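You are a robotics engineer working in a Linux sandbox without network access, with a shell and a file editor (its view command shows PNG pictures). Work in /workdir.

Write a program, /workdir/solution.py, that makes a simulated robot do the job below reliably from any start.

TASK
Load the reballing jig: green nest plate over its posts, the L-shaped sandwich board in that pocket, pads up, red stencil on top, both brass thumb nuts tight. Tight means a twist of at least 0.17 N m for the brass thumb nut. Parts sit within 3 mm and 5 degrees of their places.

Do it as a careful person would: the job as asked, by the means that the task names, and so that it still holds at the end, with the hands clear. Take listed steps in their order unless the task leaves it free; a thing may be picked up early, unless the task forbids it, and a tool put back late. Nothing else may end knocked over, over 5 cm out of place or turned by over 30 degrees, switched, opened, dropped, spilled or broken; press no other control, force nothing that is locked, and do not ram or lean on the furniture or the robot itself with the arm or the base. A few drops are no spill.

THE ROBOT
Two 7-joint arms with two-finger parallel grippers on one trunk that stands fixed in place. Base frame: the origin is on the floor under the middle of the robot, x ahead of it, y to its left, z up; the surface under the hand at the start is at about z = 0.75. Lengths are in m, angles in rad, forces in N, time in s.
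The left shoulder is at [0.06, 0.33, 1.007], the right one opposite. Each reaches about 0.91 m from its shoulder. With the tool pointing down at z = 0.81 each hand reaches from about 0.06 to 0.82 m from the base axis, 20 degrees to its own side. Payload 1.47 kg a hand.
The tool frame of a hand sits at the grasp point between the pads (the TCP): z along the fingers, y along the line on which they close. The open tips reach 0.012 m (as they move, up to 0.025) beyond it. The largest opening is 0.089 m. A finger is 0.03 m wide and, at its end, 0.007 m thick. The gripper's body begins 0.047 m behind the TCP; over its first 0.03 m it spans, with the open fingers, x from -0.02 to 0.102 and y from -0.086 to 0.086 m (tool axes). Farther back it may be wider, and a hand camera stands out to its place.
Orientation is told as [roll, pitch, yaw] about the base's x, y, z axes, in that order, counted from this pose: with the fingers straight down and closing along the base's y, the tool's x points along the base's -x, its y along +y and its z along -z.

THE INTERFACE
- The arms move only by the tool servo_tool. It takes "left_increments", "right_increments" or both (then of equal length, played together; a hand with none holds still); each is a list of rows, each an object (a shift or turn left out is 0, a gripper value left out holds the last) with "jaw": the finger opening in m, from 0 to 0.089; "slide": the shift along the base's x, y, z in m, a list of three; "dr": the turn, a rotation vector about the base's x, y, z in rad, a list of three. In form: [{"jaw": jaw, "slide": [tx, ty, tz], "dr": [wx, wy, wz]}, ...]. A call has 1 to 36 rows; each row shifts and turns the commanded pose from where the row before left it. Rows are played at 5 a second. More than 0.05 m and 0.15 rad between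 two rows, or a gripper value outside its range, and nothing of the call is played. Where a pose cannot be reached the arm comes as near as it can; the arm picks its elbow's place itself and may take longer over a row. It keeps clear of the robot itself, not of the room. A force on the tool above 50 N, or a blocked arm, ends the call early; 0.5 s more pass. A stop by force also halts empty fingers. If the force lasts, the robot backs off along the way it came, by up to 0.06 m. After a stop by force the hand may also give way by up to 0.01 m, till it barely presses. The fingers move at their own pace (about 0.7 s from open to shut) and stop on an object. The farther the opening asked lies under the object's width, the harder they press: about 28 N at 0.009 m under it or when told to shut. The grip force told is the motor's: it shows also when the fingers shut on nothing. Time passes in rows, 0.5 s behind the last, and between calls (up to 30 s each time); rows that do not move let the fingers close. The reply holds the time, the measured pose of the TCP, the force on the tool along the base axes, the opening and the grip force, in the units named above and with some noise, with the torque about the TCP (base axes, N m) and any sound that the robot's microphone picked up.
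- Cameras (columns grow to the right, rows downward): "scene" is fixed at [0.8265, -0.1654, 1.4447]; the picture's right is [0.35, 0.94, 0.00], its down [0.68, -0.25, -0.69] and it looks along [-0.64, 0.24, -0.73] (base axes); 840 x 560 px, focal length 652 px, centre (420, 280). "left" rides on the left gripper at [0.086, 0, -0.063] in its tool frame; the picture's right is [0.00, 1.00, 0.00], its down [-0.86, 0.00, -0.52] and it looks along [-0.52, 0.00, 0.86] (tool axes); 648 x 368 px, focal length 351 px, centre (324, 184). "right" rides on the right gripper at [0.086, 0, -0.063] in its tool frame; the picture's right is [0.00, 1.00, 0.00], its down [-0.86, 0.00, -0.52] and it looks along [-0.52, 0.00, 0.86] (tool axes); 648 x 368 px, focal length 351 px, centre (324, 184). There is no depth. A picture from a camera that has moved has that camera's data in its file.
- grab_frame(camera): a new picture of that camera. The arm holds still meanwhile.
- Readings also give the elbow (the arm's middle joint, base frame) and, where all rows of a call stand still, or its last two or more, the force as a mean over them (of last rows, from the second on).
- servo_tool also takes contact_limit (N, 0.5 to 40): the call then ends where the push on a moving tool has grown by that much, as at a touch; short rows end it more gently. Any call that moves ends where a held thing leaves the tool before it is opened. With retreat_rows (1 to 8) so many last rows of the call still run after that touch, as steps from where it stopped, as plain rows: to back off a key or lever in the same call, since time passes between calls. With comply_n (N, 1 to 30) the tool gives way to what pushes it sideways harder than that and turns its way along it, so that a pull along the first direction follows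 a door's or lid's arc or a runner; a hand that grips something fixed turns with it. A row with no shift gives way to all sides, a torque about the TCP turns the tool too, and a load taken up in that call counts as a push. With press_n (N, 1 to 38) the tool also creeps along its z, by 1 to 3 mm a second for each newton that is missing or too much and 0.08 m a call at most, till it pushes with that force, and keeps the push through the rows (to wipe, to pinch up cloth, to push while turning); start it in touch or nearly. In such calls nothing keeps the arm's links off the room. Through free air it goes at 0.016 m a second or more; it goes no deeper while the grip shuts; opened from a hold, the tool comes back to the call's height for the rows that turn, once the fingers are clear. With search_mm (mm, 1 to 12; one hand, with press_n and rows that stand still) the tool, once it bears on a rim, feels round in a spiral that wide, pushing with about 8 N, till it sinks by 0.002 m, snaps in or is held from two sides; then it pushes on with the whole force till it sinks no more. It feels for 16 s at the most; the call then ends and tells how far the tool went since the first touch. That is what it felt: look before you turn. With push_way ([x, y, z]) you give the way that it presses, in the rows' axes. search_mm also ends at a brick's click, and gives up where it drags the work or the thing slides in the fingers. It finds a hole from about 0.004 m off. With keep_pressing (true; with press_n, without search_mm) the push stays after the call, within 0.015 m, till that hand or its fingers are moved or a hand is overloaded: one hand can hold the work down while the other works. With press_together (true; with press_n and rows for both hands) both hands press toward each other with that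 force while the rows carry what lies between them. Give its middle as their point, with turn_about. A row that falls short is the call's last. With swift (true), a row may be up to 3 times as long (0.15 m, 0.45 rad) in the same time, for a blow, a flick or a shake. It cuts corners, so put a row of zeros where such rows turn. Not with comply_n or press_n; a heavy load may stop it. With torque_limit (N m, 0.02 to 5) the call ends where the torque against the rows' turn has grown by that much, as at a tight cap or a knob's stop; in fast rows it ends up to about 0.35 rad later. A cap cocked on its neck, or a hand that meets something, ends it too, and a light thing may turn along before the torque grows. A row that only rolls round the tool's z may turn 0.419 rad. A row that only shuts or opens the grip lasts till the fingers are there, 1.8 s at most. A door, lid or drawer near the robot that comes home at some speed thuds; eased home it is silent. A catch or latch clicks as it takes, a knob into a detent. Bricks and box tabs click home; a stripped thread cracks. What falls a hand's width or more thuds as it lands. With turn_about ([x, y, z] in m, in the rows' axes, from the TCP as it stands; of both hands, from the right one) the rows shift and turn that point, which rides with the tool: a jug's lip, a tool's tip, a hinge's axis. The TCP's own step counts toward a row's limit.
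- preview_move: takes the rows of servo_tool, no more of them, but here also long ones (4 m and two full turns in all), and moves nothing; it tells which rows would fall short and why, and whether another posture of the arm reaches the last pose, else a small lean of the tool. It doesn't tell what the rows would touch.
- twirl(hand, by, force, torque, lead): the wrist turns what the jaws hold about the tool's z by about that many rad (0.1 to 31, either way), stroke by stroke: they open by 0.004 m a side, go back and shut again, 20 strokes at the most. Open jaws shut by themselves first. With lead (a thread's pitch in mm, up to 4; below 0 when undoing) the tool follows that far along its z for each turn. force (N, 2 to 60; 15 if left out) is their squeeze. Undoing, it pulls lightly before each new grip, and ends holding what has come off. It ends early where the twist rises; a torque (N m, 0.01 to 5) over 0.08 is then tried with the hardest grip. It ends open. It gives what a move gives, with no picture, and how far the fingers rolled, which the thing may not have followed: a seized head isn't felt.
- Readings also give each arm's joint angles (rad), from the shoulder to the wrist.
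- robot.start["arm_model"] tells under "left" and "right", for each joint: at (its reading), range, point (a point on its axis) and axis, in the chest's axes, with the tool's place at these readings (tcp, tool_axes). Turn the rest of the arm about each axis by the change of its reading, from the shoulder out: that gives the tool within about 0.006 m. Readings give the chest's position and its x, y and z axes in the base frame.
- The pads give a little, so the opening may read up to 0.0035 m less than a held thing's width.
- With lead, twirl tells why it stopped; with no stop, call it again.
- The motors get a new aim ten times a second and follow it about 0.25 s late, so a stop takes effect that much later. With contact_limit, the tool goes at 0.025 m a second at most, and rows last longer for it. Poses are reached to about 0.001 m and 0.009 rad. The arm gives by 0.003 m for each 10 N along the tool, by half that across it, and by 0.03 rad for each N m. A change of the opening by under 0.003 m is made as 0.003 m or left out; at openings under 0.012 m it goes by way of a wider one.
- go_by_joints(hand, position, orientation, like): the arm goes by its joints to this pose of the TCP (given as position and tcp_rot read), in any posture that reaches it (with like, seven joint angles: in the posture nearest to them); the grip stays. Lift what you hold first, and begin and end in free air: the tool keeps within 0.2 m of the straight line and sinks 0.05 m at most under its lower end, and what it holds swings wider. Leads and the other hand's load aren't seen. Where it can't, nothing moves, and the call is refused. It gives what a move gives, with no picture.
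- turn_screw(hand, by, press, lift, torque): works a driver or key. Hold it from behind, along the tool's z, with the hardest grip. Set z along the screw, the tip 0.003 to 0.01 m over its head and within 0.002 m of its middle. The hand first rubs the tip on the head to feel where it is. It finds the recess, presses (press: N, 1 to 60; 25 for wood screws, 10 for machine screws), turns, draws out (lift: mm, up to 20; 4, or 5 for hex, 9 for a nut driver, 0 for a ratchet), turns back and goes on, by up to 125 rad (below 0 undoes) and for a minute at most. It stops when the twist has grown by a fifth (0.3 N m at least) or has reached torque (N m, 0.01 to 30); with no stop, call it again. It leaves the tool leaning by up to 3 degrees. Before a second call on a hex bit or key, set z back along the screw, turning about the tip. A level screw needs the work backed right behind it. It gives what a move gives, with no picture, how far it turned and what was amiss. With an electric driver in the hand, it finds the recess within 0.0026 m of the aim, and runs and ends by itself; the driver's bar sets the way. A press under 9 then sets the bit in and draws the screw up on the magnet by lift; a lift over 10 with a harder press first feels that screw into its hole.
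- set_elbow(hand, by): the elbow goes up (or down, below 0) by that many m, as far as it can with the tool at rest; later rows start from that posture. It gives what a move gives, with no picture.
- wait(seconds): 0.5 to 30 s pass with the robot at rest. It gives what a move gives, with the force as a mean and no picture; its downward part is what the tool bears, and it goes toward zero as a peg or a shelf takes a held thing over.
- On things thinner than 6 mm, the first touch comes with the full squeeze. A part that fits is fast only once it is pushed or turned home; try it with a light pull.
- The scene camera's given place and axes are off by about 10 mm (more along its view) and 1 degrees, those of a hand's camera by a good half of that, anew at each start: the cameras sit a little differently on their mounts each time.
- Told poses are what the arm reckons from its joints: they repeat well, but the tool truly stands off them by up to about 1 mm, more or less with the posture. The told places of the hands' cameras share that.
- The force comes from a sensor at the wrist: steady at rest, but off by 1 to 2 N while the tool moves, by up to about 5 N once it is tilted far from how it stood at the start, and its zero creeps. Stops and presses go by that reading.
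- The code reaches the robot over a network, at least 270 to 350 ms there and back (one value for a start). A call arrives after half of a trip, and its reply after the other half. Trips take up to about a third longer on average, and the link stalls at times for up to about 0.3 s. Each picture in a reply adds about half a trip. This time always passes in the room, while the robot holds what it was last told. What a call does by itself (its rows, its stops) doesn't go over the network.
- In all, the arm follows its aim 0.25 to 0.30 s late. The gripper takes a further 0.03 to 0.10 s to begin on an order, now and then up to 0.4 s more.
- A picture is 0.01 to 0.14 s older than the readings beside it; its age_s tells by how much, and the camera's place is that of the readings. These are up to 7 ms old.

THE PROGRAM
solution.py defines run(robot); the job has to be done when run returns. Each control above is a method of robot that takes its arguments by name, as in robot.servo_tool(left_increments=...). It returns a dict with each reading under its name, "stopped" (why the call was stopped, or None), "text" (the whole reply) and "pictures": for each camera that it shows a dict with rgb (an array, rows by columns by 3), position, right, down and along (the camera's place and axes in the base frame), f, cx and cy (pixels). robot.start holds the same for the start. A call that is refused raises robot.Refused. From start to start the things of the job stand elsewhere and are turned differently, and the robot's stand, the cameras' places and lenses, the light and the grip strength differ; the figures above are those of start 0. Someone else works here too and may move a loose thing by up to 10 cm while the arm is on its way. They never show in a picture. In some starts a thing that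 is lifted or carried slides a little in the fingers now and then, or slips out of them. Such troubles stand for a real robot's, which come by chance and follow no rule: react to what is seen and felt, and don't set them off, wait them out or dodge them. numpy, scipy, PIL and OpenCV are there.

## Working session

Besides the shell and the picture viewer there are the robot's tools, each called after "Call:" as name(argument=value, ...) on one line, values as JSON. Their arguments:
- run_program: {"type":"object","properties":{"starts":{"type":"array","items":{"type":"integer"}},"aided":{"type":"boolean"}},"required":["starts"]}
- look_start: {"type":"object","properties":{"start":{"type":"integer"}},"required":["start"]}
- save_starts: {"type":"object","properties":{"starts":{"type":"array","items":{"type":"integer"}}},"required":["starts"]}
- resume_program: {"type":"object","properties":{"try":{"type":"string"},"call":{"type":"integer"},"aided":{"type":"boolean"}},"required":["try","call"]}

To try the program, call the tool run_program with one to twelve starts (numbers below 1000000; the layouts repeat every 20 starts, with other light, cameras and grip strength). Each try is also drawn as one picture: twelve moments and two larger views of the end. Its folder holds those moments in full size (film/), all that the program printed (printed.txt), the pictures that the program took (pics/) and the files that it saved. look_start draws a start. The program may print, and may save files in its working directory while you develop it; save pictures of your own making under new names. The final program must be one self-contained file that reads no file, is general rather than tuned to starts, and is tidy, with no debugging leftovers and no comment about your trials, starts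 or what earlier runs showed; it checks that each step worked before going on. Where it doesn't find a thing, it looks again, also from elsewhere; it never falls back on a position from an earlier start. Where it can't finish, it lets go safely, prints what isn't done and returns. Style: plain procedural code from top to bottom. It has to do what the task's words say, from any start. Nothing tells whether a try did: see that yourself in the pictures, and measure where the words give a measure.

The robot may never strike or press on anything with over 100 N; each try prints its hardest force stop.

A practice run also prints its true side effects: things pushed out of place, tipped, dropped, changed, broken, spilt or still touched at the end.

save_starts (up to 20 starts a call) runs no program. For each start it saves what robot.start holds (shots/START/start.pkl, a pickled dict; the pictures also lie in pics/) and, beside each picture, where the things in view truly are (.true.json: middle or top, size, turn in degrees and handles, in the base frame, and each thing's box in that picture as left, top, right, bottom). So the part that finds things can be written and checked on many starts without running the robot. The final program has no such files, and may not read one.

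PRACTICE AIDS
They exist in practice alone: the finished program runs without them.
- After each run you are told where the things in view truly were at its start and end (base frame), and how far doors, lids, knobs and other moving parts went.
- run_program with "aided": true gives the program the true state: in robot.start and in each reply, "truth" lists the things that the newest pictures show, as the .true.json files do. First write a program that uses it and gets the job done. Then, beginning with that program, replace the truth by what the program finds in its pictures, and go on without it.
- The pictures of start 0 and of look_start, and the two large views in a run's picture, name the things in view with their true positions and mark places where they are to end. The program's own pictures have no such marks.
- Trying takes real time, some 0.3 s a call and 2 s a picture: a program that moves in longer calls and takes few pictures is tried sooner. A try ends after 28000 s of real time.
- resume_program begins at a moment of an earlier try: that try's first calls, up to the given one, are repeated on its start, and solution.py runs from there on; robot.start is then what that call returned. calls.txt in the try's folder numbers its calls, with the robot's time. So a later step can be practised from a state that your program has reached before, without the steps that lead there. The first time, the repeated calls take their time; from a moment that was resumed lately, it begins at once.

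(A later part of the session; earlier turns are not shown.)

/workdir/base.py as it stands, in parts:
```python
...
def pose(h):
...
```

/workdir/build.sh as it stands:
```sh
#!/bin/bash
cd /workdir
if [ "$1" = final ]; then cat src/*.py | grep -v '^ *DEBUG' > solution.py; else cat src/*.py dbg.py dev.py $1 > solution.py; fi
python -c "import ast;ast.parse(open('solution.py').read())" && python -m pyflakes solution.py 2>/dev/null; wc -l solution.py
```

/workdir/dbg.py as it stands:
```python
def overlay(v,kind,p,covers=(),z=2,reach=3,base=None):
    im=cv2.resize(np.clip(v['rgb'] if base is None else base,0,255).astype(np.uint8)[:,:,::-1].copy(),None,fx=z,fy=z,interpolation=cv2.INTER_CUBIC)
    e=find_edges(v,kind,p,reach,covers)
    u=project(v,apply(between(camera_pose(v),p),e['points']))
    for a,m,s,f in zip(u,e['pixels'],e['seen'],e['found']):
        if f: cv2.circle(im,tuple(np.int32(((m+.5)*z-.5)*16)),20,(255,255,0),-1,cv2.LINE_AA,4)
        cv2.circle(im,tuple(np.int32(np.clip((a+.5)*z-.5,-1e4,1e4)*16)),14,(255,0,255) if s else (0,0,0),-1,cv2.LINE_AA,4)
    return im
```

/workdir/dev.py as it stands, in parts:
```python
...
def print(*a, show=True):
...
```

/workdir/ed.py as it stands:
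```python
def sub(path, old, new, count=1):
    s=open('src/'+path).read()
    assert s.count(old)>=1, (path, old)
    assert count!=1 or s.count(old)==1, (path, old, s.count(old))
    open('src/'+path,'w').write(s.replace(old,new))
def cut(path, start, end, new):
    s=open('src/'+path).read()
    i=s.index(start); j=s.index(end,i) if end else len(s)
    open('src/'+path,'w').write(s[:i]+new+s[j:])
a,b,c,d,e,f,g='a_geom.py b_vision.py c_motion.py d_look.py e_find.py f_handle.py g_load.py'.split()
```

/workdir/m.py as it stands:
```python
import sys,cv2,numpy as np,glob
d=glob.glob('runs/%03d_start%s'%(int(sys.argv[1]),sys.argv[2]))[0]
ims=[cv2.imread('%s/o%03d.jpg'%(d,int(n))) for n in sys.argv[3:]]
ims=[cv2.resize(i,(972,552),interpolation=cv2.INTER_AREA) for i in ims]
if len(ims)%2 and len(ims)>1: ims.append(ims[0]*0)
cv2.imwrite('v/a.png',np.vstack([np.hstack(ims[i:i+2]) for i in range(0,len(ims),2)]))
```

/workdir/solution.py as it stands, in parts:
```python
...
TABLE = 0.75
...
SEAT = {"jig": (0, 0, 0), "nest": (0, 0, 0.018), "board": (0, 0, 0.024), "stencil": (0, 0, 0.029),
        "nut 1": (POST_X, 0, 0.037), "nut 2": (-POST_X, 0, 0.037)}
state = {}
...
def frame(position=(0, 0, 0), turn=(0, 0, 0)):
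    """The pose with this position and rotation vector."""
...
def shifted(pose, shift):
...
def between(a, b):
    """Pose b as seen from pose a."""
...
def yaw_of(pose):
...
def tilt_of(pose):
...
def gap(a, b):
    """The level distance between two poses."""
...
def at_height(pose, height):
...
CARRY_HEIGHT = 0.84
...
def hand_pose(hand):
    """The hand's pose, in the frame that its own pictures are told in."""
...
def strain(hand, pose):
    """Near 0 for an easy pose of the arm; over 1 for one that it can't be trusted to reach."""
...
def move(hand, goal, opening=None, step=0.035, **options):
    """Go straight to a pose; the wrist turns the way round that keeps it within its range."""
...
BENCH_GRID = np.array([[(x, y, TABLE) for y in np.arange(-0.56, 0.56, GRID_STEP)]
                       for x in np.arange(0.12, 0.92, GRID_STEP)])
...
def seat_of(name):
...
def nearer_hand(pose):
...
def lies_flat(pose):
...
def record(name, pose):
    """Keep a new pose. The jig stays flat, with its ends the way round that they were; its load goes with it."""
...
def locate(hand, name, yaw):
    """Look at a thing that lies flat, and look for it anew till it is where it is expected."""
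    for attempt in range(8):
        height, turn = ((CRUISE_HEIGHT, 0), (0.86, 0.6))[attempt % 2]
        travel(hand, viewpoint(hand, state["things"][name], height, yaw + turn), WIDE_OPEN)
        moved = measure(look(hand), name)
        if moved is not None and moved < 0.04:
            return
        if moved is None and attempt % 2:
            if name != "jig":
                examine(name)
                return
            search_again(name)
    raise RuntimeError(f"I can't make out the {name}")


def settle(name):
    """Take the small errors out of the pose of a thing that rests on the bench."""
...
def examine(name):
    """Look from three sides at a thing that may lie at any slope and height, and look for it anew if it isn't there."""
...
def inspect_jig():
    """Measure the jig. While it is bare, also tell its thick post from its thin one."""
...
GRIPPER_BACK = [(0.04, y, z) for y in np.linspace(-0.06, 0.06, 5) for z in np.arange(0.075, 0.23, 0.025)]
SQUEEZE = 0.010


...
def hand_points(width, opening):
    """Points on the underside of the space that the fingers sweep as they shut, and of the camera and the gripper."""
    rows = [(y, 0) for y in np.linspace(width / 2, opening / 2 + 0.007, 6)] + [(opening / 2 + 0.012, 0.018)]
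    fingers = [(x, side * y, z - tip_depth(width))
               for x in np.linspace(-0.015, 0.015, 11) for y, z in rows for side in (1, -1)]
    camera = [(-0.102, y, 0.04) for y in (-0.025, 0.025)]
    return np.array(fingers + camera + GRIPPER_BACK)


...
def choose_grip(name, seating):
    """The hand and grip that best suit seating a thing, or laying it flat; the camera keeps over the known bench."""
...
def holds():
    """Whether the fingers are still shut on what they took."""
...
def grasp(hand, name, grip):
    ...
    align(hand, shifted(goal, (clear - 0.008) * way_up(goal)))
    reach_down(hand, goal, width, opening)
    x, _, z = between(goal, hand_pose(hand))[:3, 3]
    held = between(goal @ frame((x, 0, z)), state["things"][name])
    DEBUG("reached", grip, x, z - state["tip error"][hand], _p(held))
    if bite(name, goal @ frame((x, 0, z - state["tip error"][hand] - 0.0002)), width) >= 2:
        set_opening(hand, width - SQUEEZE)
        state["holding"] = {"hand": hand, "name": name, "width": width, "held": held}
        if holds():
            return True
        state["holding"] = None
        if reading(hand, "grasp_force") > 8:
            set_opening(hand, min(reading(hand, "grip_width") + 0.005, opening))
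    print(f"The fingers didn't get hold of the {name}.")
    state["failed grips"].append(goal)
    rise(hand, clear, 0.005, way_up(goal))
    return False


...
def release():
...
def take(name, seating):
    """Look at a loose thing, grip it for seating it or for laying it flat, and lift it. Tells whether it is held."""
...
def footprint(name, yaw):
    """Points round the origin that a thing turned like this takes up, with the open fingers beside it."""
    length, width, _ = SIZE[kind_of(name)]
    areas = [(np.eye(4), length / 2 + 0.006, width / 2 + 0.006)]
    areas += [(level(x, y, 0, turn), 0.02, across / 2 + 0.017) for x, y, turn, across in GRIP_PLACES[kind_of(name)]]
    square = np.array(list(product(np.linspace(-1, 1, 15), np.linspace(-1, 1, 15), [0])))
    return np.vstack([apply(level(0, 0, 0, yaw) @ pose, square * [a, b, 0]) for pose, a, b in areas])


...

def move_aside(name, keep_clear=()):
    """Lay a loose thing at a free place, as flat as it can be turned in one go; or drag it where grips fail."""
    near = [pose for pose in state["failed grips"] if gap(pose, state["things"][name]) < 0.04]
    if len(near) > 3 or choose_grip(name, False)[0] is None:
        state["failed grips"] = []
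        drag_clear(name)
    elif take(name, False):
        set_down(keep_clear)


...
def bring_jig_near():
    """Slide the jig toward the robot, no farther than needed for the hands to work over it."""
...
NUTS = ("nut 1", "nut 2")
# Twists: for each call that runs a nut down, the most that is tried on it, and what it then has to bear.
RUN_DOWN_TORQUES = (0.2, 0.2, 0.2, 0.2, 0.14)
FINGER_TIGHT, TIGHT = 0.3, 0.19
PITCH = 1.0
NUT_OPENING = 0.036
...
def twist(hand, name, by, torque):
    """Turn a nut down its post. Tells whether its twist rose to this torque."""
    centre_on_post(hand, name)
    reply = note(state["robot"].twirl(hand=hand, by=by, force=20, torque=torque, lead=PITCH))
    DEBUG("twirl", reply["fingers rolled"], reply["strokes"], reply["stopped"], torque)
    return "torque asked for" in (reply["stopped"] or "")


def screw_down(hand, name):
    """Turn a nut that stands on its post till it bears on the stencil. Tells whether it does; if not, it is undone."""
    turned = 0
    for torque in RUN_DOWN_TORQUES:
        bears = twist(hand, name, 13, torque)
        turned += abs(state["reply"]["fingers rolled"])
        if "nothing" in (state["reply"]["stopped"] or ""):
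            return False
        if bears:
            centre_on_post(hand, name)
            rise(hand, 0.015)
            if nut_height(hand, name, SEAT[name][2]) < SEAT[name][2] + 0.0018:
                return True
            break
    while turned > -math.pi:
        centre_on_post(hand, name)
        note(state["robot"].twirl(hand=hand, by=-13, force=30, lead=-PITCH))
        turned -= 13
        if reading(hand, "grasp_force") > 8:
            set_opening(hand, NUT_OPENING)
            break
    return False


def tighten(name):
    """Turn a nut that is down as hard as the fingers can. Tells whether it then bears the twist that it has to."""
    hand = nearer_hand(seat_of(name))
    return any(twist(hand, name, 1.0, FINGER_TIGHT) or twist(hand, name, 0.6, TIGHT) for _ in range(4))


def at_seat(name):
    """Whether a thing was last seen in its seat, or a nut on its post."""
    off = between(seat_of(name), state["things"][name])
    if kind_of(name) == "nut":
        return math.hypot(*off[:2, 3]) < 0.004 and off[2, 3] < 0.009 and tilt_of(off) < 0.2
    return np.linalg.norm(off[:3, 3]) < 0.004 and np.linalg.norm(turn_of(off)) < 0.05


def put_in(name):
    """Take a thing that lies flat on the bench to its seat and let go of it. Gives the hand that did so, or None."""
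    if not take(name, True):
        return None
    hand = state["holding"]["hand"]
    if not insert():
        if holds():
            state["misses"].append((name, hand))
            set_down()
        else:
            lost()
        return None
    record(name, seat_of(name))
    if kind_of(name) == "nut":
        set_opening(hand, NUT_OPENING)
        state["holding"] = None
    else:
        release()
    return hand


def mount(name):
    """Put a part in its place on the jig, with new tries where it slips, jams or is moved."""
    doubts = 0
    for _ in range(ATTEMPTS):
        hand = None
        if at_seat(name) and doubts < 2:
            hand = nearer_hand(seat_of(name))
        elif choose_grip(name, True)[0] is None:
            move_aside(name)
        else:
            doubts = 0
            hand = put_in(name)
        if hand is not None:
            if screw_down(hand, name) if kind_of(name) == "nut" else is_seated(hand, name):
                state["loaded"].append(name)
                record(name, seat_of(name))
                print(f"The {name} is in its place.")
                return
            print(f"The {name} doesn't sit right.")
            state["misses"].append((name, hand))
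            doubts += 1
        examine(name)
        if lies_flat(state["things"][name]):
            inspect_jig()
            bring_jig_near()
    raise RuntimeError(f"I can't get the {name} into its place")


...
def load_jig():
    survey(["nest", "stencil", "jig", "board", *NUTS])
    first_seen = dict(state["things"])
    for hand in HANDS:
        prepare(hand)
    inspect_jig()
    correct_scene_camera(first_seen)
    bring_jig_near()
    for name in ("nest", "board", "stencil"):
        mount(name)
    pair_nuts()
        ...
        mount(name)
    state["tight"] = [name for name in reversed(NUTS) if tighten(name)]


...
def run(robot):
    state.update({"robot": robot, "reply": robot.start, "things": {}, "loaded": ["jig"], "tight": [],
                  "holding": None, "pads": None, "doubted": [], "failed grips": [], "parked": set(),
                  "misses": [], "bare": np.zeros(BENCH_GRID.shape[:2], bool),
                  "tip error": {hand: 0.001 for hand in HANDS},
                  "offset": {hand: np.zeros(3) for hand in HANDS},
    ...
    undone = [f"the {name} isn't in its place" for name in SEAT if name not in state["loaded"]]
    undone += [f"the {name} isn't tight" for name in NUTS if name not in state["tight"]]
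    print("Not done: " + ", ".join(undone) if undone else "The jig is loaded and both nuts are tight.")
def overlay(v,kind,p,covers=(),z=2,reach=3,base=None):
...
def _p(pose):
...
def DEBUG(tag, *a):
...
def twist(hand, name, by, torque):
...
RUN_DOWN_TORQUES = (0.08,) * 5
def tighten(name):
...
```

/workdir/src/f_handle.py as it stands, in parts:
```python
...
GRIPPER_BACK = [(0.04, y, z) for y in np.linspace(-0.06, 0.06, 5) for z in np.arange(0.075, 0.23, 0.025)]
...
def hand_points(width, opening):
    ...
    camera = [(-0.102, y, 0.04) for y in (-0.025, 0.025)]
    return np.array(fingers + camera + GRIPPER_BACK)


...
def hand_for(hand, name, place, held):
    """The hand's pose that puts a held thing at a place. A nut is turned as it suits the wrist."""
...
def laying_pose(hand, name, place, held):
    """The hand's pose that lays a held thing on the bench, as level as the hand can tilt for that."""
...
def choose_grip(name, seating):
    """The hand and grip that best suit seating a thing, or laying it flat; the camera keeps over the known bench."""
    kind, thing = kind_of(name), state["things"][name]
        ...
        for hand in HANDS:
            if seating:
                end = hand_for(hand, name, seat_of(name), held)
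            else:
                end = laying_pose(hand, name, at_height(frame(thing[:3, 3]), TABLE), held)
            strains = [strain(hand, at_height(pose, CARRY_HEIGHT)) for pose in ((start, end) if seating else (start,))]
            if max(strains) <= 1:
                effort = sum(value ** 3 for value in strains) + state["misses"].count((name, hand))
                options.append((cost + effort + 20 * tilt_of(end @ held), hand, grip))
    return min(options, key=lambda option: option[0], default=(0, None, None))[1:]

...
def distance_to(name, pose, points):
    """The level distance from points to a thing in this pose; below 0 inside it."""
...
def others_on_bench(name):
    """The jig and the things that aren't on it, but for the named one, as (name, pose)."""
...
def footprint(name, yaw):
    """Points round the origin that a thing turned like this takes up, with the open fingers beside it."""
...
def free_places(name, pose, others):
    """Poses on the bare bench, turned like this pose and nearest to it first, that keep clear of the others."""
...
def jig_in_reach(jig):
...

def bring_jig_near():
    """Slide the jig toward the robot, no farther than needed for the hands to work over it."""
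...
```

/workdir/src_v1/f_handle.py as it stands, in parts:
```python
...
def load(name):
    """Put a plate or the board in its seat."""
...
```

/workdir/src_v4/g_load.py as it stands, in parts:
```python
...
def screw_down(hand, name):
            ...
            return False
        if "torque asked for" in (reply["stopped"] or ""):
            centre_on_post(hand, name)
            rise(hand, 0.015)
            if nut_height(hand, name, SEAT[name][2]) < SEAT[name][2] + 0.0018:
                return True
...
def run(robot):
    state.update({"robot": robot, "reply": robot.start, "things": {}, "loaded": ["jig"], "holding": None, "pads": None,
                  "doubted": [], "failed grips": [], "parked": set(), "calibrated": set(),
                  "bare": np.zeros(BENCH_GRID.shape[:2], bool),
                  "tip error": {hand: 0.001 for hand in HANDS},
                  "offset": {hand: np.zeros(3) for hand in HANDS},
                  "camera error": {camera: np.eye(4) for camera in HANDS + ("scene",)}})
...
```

```bash
cd /workdir; grep -v '^   \.' runs/033_start1019/debug.txt | grep -B7 -A4 "doesn't sit right" | cut -c1-170; echo; grep -v '^   \.' runs/033_start1025/debug.txt | grep -B6 -A8 "doesn't sit right" | cut -c1-170; ls runs/033_start1006/film; python m.py 33 1006 35 39; cp v/a.png v/b.png
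```

```text
T nut 1 13 0.08 stop 12.409 [-163.0]
[549] #48 measure stencil left [673.3   2.9 779. ] [ 0.    0.   90.15] share 0.95 | [0.  0.1 0. ] [ 0.    0.   -0.01]
[553] #49 measure stencil left [673.5   3.  779. ] [ 0.    0.   90.12] share 0.94 | [ 0.2 -0.2  0. ] [ 0.    0.   -0.03]
[553] #50 nut height nut 1 left [674.   42.1 788.9] [-0.    0.   90.12] share 0.77 | [ 0.1 -0.6  1.9] [ 0.  0. -0.]
[555] #51 measure stencil left [673.6   3.1 779. ] [ 0.    0.   90.15] share 0.95 | [ 0.1 -0.2  0. ] [0.   0.   0.03]
[623] #52 measure stencil left [673.6   3.  779. ] [ 0.    0.   90.12] share 0.98 | [-0.2  0.   0. ] [ 0.    0.   -0.03]
[693] #53 measure stencil left [673.4   3.1 779. ] [ 0.    0.   90.13] share 0.97 | [0.1 0.2 0. ] [0.   0.   0.01]
The nut 1 doesn't sit right.
[761] #54 examined nut left [578.5 -58.5 750.4] [ 2.76 -1.86 -0.67] share 0.63 | [ -94.9 -100.1  -36.6] [ 2.76 -1.86 -0.67]
      tilt 3 middle [578.3 -58.9 757.4]
[761] #55 examined nut left [672.8  43.  794.1] [1.24 1.3  0.35] share 0.78 | [-0.6  1.4  7.1] [1.24 1.3  0.35]
      tilt 2 middle [672.9  42.8 801.1]

[174] #13 in hand nest left [674.5   3.7 799.9] [ 0.31  0.5  89.88] share 1.00 | [ -0.4   0.2 -23.7] [  -0.62   -0.   -179.99]
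[174] #14 measure jig left [674.5   4.  750. ] [ 0.    0.   90.21] share 1.00 | [ 0.3 -0.6  0. ] [0.   0.   0.13]
[179] lowered nest 0.014
[192] searched -0.001
[199] #15 seated nest left [675.9   3.  765.6] [ 1.21 -0.68 90.16] share 0.36 | [-1.  -1.4 -2.4] [ 0.33 -1.2  -0.05]
      TRUE [0.667, 0.006, 0.773] yaw -90.0 tilt 0 [0.768, 0.779]
The nest doesn't sit right.
[209] #16 examined nest left [666.9   6.8 767.9] [ 0.2   0.1  90.36] share 0.87 | [ 2.8  7.6 -0.1] [ 0.19 -0.06  0.15]
      tilt 0 middle [666.9   6.8 773.4]
[209] grip right {'place': (0, 0, 0, 0.055), 'side': 0, 'lean': 0, 'slack': 0.012, 'margin': 0.004}
[226] #17 measure nest right [665.1   7.1 767.9] [ 0.2   0.1  90.42] share 0.87 | [ 0.3  1.7 -0. ] [-0.    0.    0.06]
[235] reached {'place': (0, 0, 0, 0.055), 'side': 0, 'lean': 0, 'slack': 0.012, 'margin': 0.004} 0.0002 -0.0001 [ -0.1   0.  -23.8] [ 0.   -0.06 -0.  ]
[240] lay [ 564.  -103.8  773.8] [-0.05  0.05 90.41] [ 564. -104.  750.] [ 0.    0.   90.41]
[267] #18 examined nest right [ 565. -104.  750.] [-0.76 -0.54 90.13] share 0.94 | [-0.4  0.3  0. ] [-0.83  0.14 -0.28]
      tilt 1 middle [ 564.9 -104.   755.5]
00_0s.png
01_47s.png
02_94s.png
03_148s.png
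04_231s.png
05_366s.png
06_557s.png
07_686s.png
08_844s.png
09_1040s.png
10_1290s.png
11_1516s.png
```

View /workdir/v/b.png

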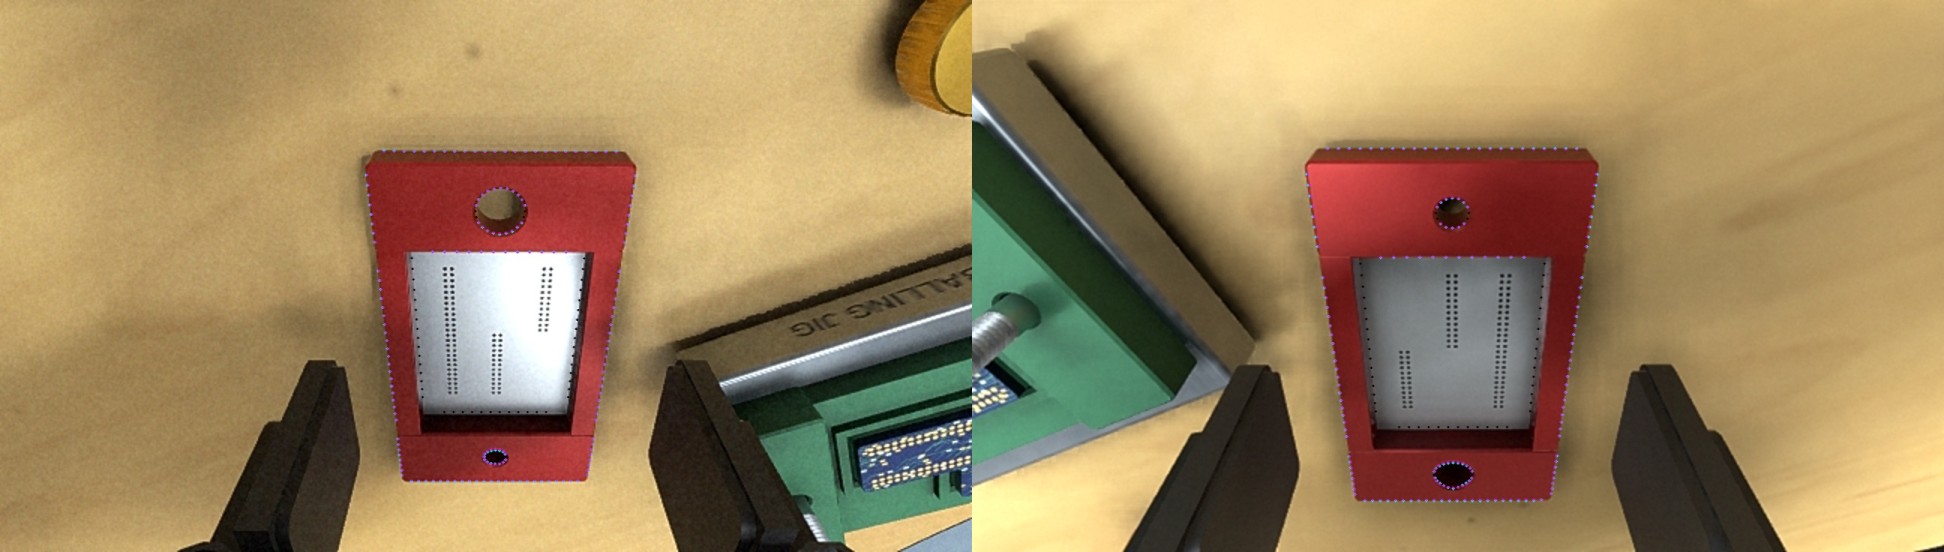

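```bash
cd /workdir; cat > /tmp/e.py <<'EOF'
exec(open('ed.py').read())
sub(f, '''    rows = [(y, 0) for y in np.linspace(width / 2, opening / 2 + 0.007, 6)] + [(opening / 2 + 0.012, 0.018)]
''', '''    rows = [(y, 0) for y in np.linspace(width / 2, opening / 2 + 0.007, 6)]
    rows += [(opening / 2 + thickness, z) for thickness, z in FINGER_BACK]
''')
sub(f, '''SQUEEZE = 0.010
''', '''# How thick a finger is, and how far above its tip.
FINGER_BACK = ((0.0095, 0.006), (0.012, 0.007), (0.015, 0.025))
SQUEEZE = 0.010
''')
sub(f, "across / 2 + 0.017)", "across / 2 + 0.022)")
sub(f, '''        if holds():
            return True
        state["holding"] = None
''', '''        if holds():
            state["failed grips"] = []
            return True
        state["holding"] = None
''')
sub(f, '''def move_aside(name, keep_clear=()):
    """Lay a loose thing at a free place, as flat as it can be turned in one go; or drag it where grips fail."""
    near = [pose for pose in state["failed grips"] if gap(pose, state["things"][name]) < 0.04]
    if len(near) > 3 or choose_grip(name, False)[0] is None:
''', '''def failed_grips(name):
    """How many grips have failed where a thing lies."""
    return sum(gap(pose, state["things"][name]) < 0.05 for pose in state["failed grips"])


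def move_aside(name, keep_clear=()):
    """Lay a loose thing at a free place, as flat as it can be turned in one go; or drag it where grips fail."""
    if failed_grips(name) > 3 or choose_grip(name, False)[0] is None:
''')
sub(g, '''        elif choose_grip(name, True)[0] is None:
            move_aside(name)
''', '''        elif choose_grip(name, True)[0] is None:
            move_aside(name)
        elif failed_grips(name) > 1:
            move_aside(name, [(name, state["things"][name])])
''')
sub(g, '''        examine(name)
        if lies_flat(state["things"][name]):
            inspect_jig()
            bring_jig_near()
''', '''        examine(name)
        if lies_flat(state["things"][name]):
            inspect_jig()
            bring_jig_near()
        elif name in ("nest", "stencil"):
            follow_plate(name)
''')
sub(g, '''def put_in(name):
''', '''def follow_plate(name):
    """A plate that lies level at the height of its seat is on the posts, and so shows where the jig has slid to."""
    off = between(seat_of(name), state["things"][name])
    if abs(off[2, 3]) < 0.0015 and tilt_of(off) < 0.03 and math.hypot(*off[:2, 3]) < 0.025 and abs(yaw_of(off)) < 0.4:
        record("jig", state["things"][name] @ np.linalg.inv(frame(SEAT[name])))


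def put_in(name):
''')
sub(g, '''RUN_DOWN_TORQUES = (0.2, 0.2, 0.2, 0.2, 0.14)
FINGER_TIGHT, TIGHT = 0.3, 0.19
''', '''RUN_DOWN_TORQUES = (0.22, 0.22, 0.22, 0.22, 0.14)
FINGER_TIGHT, TIGHT = 0.35, 0.19
''')
sub(g, '''    """Turn a nut down its post. Tells whether its twist rose to this torque."""
''', '''    """Turn a nut down its post. Where its twist rises to this torque, that is noted as borne."""
''')
sub(g, '''    return "torque asked for" in (reply["stopped"] or "")
''', '''    if "torque asked for" in (reply["stopped"] or ""):
        state["borne"][name] = torque
    return reply
''')
sub(g, '''    turned = 0
    for torque in RUN_DOWN_TORQUES:
        bears = twist(hand, name, 13, torque)
        turned += abs(state["reply"]["fingers rolled"])
        if "nothing" in (state["reply"]["stopped"] or ""):
            return False
        if bears:
''', '''    state["borne"][name] = turned = 0
    for torque in RUN_DOWN_TORQUES:
        reply = twist(hand, name, 13, torque)
        turned += abs(reply["fingers rolled"])
        if "nothing" in (reply["stopped"] or ""):
            return False
        if state["borne"][name]:
''')
sub(g, "SEAT[name][2] + 0.0018:", "SEAT[name][2] + 0.003:")
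cut(g, 'def tighten(', 'def at_seat(', '''def tighten(name):
    """Give a nut that is down a last turn, as hard as the fingers can, and more till it has borne the twist needed."""
    hand = nearer_hand(seat_of(name))
    twist(hand, name, 2.0, FINGER_TIGHT)
    for _ in range(8):
        if state["borne"][name] < TIGHT:
            twist(hand, name, 0.6, TIGHT)


''')
sub(g, '''    state["tight"] = [name for name in reversed(NUTS) if tighten(name)]
''', '''    for name in reversed(NUTS):
        tighten(name)
''')
sub(g, '''"loaded": ["jig"], "tight": [],
                  "holding": None, "pads": None, "doubted": [], "failed grips": [], "parked": set(),
                  "misses": [], "bare": np.zeros(BENCH_GRID.shape[:2], bool),
''', '''"loaded": ["jig"], "holding": None,
                  "pads": None, "doubted": [], "failed grips": [], "misses": [], "parked": set(),
                  "borne": {name: 0 for name in NUTS},
                  "bare": np.zeros(BENCH_GRID.shape[:2], bool),
''')
sub(g, '''    undone += [f"the {name} isn't tight" for name in NUTS if name not in state["tight"]]
''', '''    undone += [f"the {name} isn't tight" for name in NUTS if name in state["loaded"] and state["borne"][name] < TIGHT]
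''')
EOF
python /tmp/e.py; ./build.sh final; awk 'length>120{print FILENAME":"FNR": "length": "$0}' solution.py; python lint.py
cat > h5.py <<'EOF'

def mount(name):
    if take("jig", False):
        hand = state["holding"]["hand"]
        move(hand, shifted(hand_pose(hand), [-0.085, 0, 0]), step=0.004, contact_limit=20)
        release()
    raise RuntimeError("test over")
EOF
./build.sh h5.py; grep -h "nut height" runs/*/debug.txt | sed 's/.*share/share/' | awk '{gsub(/[\[\]|]/," "); printf "%s:%s ", $2,$5}'
```

```text
1631 solution.py
unused ['run'] dups []
run UNDEFINED {'trouble'}
1733 solution.py
0.71:1.3 0.62:0.9 0.81:0.2 0.85:-0.2 0.87:-0.6 0.80:-0.8 0.89:0.1 0.88:-0.4 0.86:-0.1 0.82:0. 0.87:0.4 0.83:0.2 0.85:0.6 0.74:0.6 0.82:-0.2 0.88:-0.7 0.77:0.3 0.74:0.3 0.92:0.1 0.87:1.2 0.87:1. 0.94:1.3 0.83:1.2 0.88:0.5 0.94:0.3 0.65:-4.9 0.71:-1.3 0.70:-3.6 0.75:-3. 0.74:-1.2 0.78:0.3 0.78:0.3 0.89:0.8 0.85:0.8 0.80:0.7 0.70:1.2 0.86:0.4 0.85:0.1 0.75:0.1 0.80:-0.3 0.85:0.3 0.84:0.3 0.91:1.2 0.78:0.8 0.82:1. 0.79:0.5 0.77:0.7 0.75:0.7 0.78:0.1 0.79:-0.3 0.79:0.6 0.80:0.8 0.90:-0.2 0.91:-0.2 0.86:0.7 0.80:1.1 0.93:0.8 0.91:0.5 0.74:0.4 0.71:0.4 0.82:0.1 0.78:0.3 0.81:0.3 0.73:0. 0.83:0.7 0.80:0.7 0.80:0.9 0.77:1.9 0.70:1.4 0.88:1.2 0.71:0.4 0.81:-0.6 0.74:-1. 0.80:0.9 0.78:0.3 0.80:0.4 0.70:-0.1 0.79:0.7 0.77:0.6 
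```

Call:
run_program(starts=[1030], aided=true)

```text
start 1030: the program ran to its end; ended at 133 s after 60 calls; force stops 0; side effects: rb base was pushed out of place; picture: runs/034_start1030/film.png
truly, at the start (base frame, m): green nest plate middle [0.436, 0.23, 0.755], turned 107.0 degrees; sandwich board middle [0.321, -0.143, 0.752], turned 32.0 degrees; red stencil middle [0.365, 0.026, 0.754], turned -91.0 degrees; brass thumb nut middle [0.294, 0.226, 0.757], turned -35.0 degrees; brass thumb nut middle [0.512, 0.243, 0.757], turned 151.0 degrees; battery charger plug middle [0.63, 0.44, 0.806], turned 0.0 degrees; drinking glass middle [0.562, 0.355, 0.793], turned 90.0 degrees; battery charger cord middle [0.705, 0.343, 0.759]; reballing jig middle [0.465, 0.07, 0.774], turned -90.0 degrees; board brush middle [0.59, -0.128, 0.753], turned 121.0 degrees; spare battery middle [0.745, 0.275, 0.752], turned 86.0 degrees; steel parts dish middle [0.665, -0.015, 0.758], turned 90.0 degrees; spare battery middle [0.75, 0.195, 0.752], turned 93.0 degrees; polishing cloth middle [0.614, 0.106, 0.75], its own corners [[0.699, 0.066, 0.751], [0.653, 0.186, 0.75], [0.532, 0.146, 0.751], [0.578, 0.026, 0.75]], 100% lying open
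truly, at the end (base frame, m): green nest plate middle [0.436, 0.23, 0.755], turned 107.0 degrees; sandwich board middle [0.321, -0.143, 0.752], turned 32.0 degrees; red stencil middle [0.311, 0.018, 0.754], turned -76.0 degrees; brass thumb nut middle [0.294, 0.226, 0.757], turned -35.0 degrees; brass thumb nut middle [0.512, 0.243, 0.757], turned 151.0 degrees; drinking glass middle [0.562, 0.355, 0.793], turned 90.0 degrees; battery charger plug middle [0.63, 0.44, 0.806], turned 0.0 degrees
The left camera fits its views to 0.31 px.
The right camera fits its views to 0.20 px.
Stopped: test over
Not done: the nest isn't in its place, the board isn't in its place, the stencil isn't in its place, the nut 1 isn't in its place, the nut 2 isn't in its place
```

```bash
cd /workdir; awk '/jig to/{p=1} p' runs/033_start1019/debug.txt | awk '/\[\]$/{q=1} q' | head -24 | cut -c1-215; python - <<'EOF'
import json,glob
for f in sorted(glob.glob('shots/*/pics/*scene.true.json')+glob.glob('shots/*/*scene.true.json'),key=lambda s:int(s.split('/')[1]))[:20]:
    t=json.load(open(f)); t=t.get('things',t) if isinstance(t,dict) else t
    print(f.split('/')[1],[x['centre'][:2] for x in t if 'jig' in x['name']],end='; ')
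EOF
```

```text
[100] jig to [672.   0. 750.] [ 0.    0.   90.12] []
   . 106.5 locate>travel>pass_over>move l [669.4  28.1 899.8] rot [0.   0.   0.88] F [0.5 0.  0. ] w 0.0889 g 0 q [0.1, 1.0, 0.8, 1.0, -0.6, 1.4, -1.6] 
[106] #5 measure jig left [715.   20.9 750. ] [ 0.    0.   90.29] share 1.00 | [-0.4  0.5  0. ] [0.   0.   0.17]
[106] grip left {'place': (0, 0, 0, 0.074), 'side': 0, 'lean': 0.24, 'slack': 0.012, 'margin': 0.004}
   . 109.5 grasp>travel>pass_over>move l [715.2  24.1 839. ] rot [-0.    0.24  1.57] F [ 0.4  0.  -0.1] w 0.0860 g 0 q [0.1, 1.1, 0.7, 0.9, -0.4, 1.2, -1.0] 
   . 111.4 grasp>travel>pass_over>move l [714.4  24.1 820.4] rot [0.   0.23 1.57] F [ 0.5 -0.2  0. ] w 0.0860 g 0 q [0.1, 1.1, 0.7, 0.9, -0.4, 1.1, -1.0] 
[111] #6 measure jig left [715.2  21.  750. ] [ 0.    0.   90.19] share 1.00 | [ 0.1 -0.2  0. ] [ 0.   0.  -0.1]
   . 113.5 take>grasp>align>move l [715.8  24.4 812.7] rot [0.   0.25 1.57] F [ 0.4 -0.1 -0.2] w 0.0860 g 0 q [0.1, 1.1, 0.7, 0.9, -0.4, 1.1, -1.0] 
   . 114.8 take>grasp>align>move l [714.7  23.8 812.7] rot [0.   0.23 1.58] F [ 0.5 -0.2  0.1] w 0.0860 g 0 q [0.1, 1.1, 0.7, 0.9, -0.4, 1.1, -1.0] 
   . 116.1 take>grasp>align>move l [714.6  23.7 812.7] rot [0.   0.25 1.57] F [ 0.2 -0.1 -0.2] w 0.0860 g 0 q [0.1, 1.1, 0.7, 0.9, -0.4, 1.1, -1.0] 
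   . 117.5 take>grasp>align>move l [714.1  24.6 811.5] rot [-0.    0.24  1.57] F [ 0.2 -0.1 -0.2] w 0.0860 g 0 q [0.0, 1.1, 0.7, 1.0, -0.4, 1.1, -1.0] 
   . 125.2 grasp>reach_down>lower>rise l [714.8  24.5 766.5] rot [-0.    0.24  1.57] F [0.5 0.  0.6] w 0.0860 g 0 q [0.1, 1.2, 0.7, 0.9, -0.4, 1.0, -1.0] stopped in row 34 (left hand): the force on the tool changed 
[125] touch -0.0002 0.0008
   . 126.6 take>grasp>reach_down>rise l [714.4  24.6 771.2] rot [-0.    0.24  1.57] F [ 0.7 -0.2  0. ] w 0.0860 g 0 q [0.1, 1.2, 0.7, 1.0, -0.4, 1.0, -1.0] 
[127] reached {'place': (0, 0, 0, 0.074), 'side': 0, 'lean': 0.24, 'slack': 0.012, 'margin': 0.004} 0.0003 -0.0001 [  0.7   0.  -22.8] [ -0.   -13.75  -0.  ]
   . 128.0 bring_jig_near>take>grasp>set_opening l [714.7  25.1 771.8] rot [-0.    0.24  1.57] F [ 3.3 -1.2 -0.1] w 0.0739 g 27 q [0.1, 1.2, 0.7, 0.9, -0.4, 1.0, -1.0] 
   . 129.1 bring_jig_near>take>grasp>set_opening l [714.4  25.2 771.8] rot [-0.    0.24  1.58] F [-2.9  3.2  2.4] w 0.0739 g 28 q [0.1, 1.2, 0.7, 0.9, -0.4, 1.0, -1.0] 
   . 132.7 load_jig>bring_jig_near>move l [673.5   5.9 770.3] rot [0.   0.24 1.57] F [ 3.5  2.8 -0.2] w 0.0739 g 27 q [0.0, 1.1, 0.7, 1.2, -0.5, 0.9, -0.9] 
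   . 134.4 load_jig>bring_jig_near>release>set_opening l [673.3   5.8 770.3] rot [0.   0.24 1.57] F [0.7 0.1 0. ] w 0.0816 g 0 q [0.0, 1.1, 0.7, 1.2, -0.5, 0.9, -0.9] 
   . 135.6 load_jig>bring_jig_near>release>set_opening l [673.3   5.9 770.3] rot [0.   0.24 1.57] F [ 0.5  0.1 -0.2] w 0.0816 g 0 q [0.0, 1.1, 0.7, 1.2, -0.5, 0.9, -0.9] 
   . 137.4 load_jig>bring_jig_near>release>rise l [671.6   2.8 829.8] rot [-0.    0.24  1.57] F [ 0.3  0.  -0.3] w 0.0816 g 0 q [-0.0, 1.0, 0.7, 1.2, -0.4, 1.0, -0.9] 
   . 138.8 locate>travel>pass_over>rise l [671.2   3.1 838.8] rot [-0.    0.24  1.57] F [ 0.4  0.  -0.1] w 0.0816 g 0 q [-0.0, 1.0, 0.7, 1.2, -0.4, 1.0, -0.9] 
   . 142.2 locate>travel>pass_over>move l [657.7  20.3 899.3] rot [ 0.01 -0.    2.96] F [ 0.1  0.  -0.1] w 0.0889 g 0 q [0.3, 0.8, 0.4, 1.1, -0.3, 1.3, 0.4] 
[142] #7 measure jig left [673.8   2.9 750. ] [ 0.    0.   90.19] share 1.00 | [0.5 0.  0. ] [0.   0.   0.07]
0 [[0.415, 0.02]]; 1 [[0.465, 0.02]]; 2 [[0.465, 0.02]]; 3 [[0.415, 0.02]]; 4 [[0.465, -0.08]]; 5 [[0.715, 0.02]]; 6 [[0.415, 0.07]]; 7 [[0.515, 0.02]]; 8 [[0.465, -0.08]]; 9 [[0.415, 0.02]]; 10 [[0.465, 0.07]]; 11 [[0.515, 0.12]]; 12 [[0.515, -0.03]]; 13 [[0.465, 0.07]]; 14 [[0.415, 0.02]]; 15 [[0.415, -0.03]]; 16 [[0.465, -0.03]]; 17 [[0.415, 0.07]]; 18 [[0.465, 0.07]]; 19 [[0.715, 0.02]]; 
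```

```bash
cd /workdir; cat > /tmp/e.py <<'EOF'
exec(open('ed.py').read())
sub(f, '''    return np.array(fingers + camera + GRIPPER_BACK)
''', '''    body = [(x, y, 0.045) for x in np.linspace(-0.09, 0.02, 12) for y in (-0.012, 0, 0.012)]
    return np.array(fingers + camera + body + GRIPPER_BACK)
''')
sub(f, '''            if seating:
                end = hand_for(hand, name, seat_of(name), held)
            else:
                end = laying_pose(hand, name, at_height(frame(thing[:3, 3]), TABLE), held)
            strains = [strain(hand, at_height(pose, CARRY_HEIGHT)) for pose in ((start, end) if seating else (start,))]
''', '''            if seating:
                end = hand_for(hand, name, seat_of(name), held)
            elif name == "jig":
                end = shifted(start, -state["slid"])
            else:
                end = laying_pose(hand, name, at_height(frame(thing[:3, 3]), TABLE), held)
            poses = (start, end) if seating or name == "jig" else (start,)
            strains = [strain(hand, at_height(pose, CARRY_HEIGHT)) for pose in poses]
''')
cut(f, 'def bring_jig_near(', None, '''def slide_jig(place):
    """Grip the jig and slide it to a place; or, where a thing lies in the way, move that aside."""
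    jig = state["things"]["jig"]
    way = [shifted(jig, part * (place[:3, 3] - jig[:3, 3])) for part in (0.5, 1)]
    swept = np.vstack([footprint("jig", yaw_of(jig)) + pose[:3, 3] for pose in way])
    blockers = [other for other, pose in others_on_bench("jig") if distance_to(other, pose, swept).min() < 0]
    DEBUG("jig to", _p(place), blockers)
    if blockers:
        move_aside(blockers[0], [("jig", pose) for pose in way])
    elif take("jig", False) and gap(state["things"]["jig"], jig) < 0.02:
        hand, held = state["holding"]["hand"], state["holding"]["held"]
        move(hand, place @ np.linalg.inv(held), step=0.004, contact_limit=20)
        record("jig", hand_pose(hand) @ held)
        state["slid"] += state["things"]["jig"][:3, 3] - jig[:3, 3]
    if state["holding"]:
        release()
        inspect_jig()


def bring_jig_near():
    """Slide the jig toward the robot, no farther than needed for the hands to work over it."""
    for _ in range(8):
        jig = state["things"]["jig"]
        if jig_in_reach(jig):
            return
        place = next((pose for pose in free_places("jig", jig, []) if jig_in_reach(shifted(pose, [0.003, 0, 0]))), None)
        if place is None:
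            break
        slide_jig(place)
    raise RuntimeError("I can't bring the jig within reach")


def put_jig_back():
    """Slide the jig back to where it stood."""
    for _ in range(6):
        if np.linalg.norm(state["slid"]) < 0.012:
            return
        slide_jig(shifted(state["things"]["jig"], -state["slid"]))
    raise RuntimeError("I can't slide the jig back")
''')
sub(f, '''    """The hand and grip that best suit seating a thing, or laying it flat; the camera keeps over the known bench."""''',
'''    """The hand and grip that best suit seating a thing, or else laying it flat or sliding the jig both ways."""''')
sub(g, '''        tighten(name)

''', '''        tighten(name)
    put_jig_back()

''')
sub(g, '''                  "borne": {name: 0 for name in NUTS},
                  "bare": np.zeros''', '''                  "borne": {name: 0 for name in NUTS}, "slid": np.zeros(3),
                  "bare": np.zeros''')
EOF
python /tmp/e.py; ./build.sh final; awk 'length>120{print FILENAME":"FNR": "length": "$0}' solution.py; python lint.py; ./build.sh; rm -rf src_v4; cp -r src src_v4; sed -n '/^def set_down/,/^def drag_clear/p' src/f_handle.py | head -5
```

```text
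1653 solution.py
unused ['run'] dups []
run UNDEFINED {'trouble'}
1748 solution.py
def set_down(keep_clear=()):
    """Lay what is held on the bench at a free place, or failing that back where it came from."""
    hand, name, held = (state["holding"][key] for key in ("hand", "name", "held"))
    taken = others_on_bench(name) + list(keep_clear)
    for _ in range(5):
```

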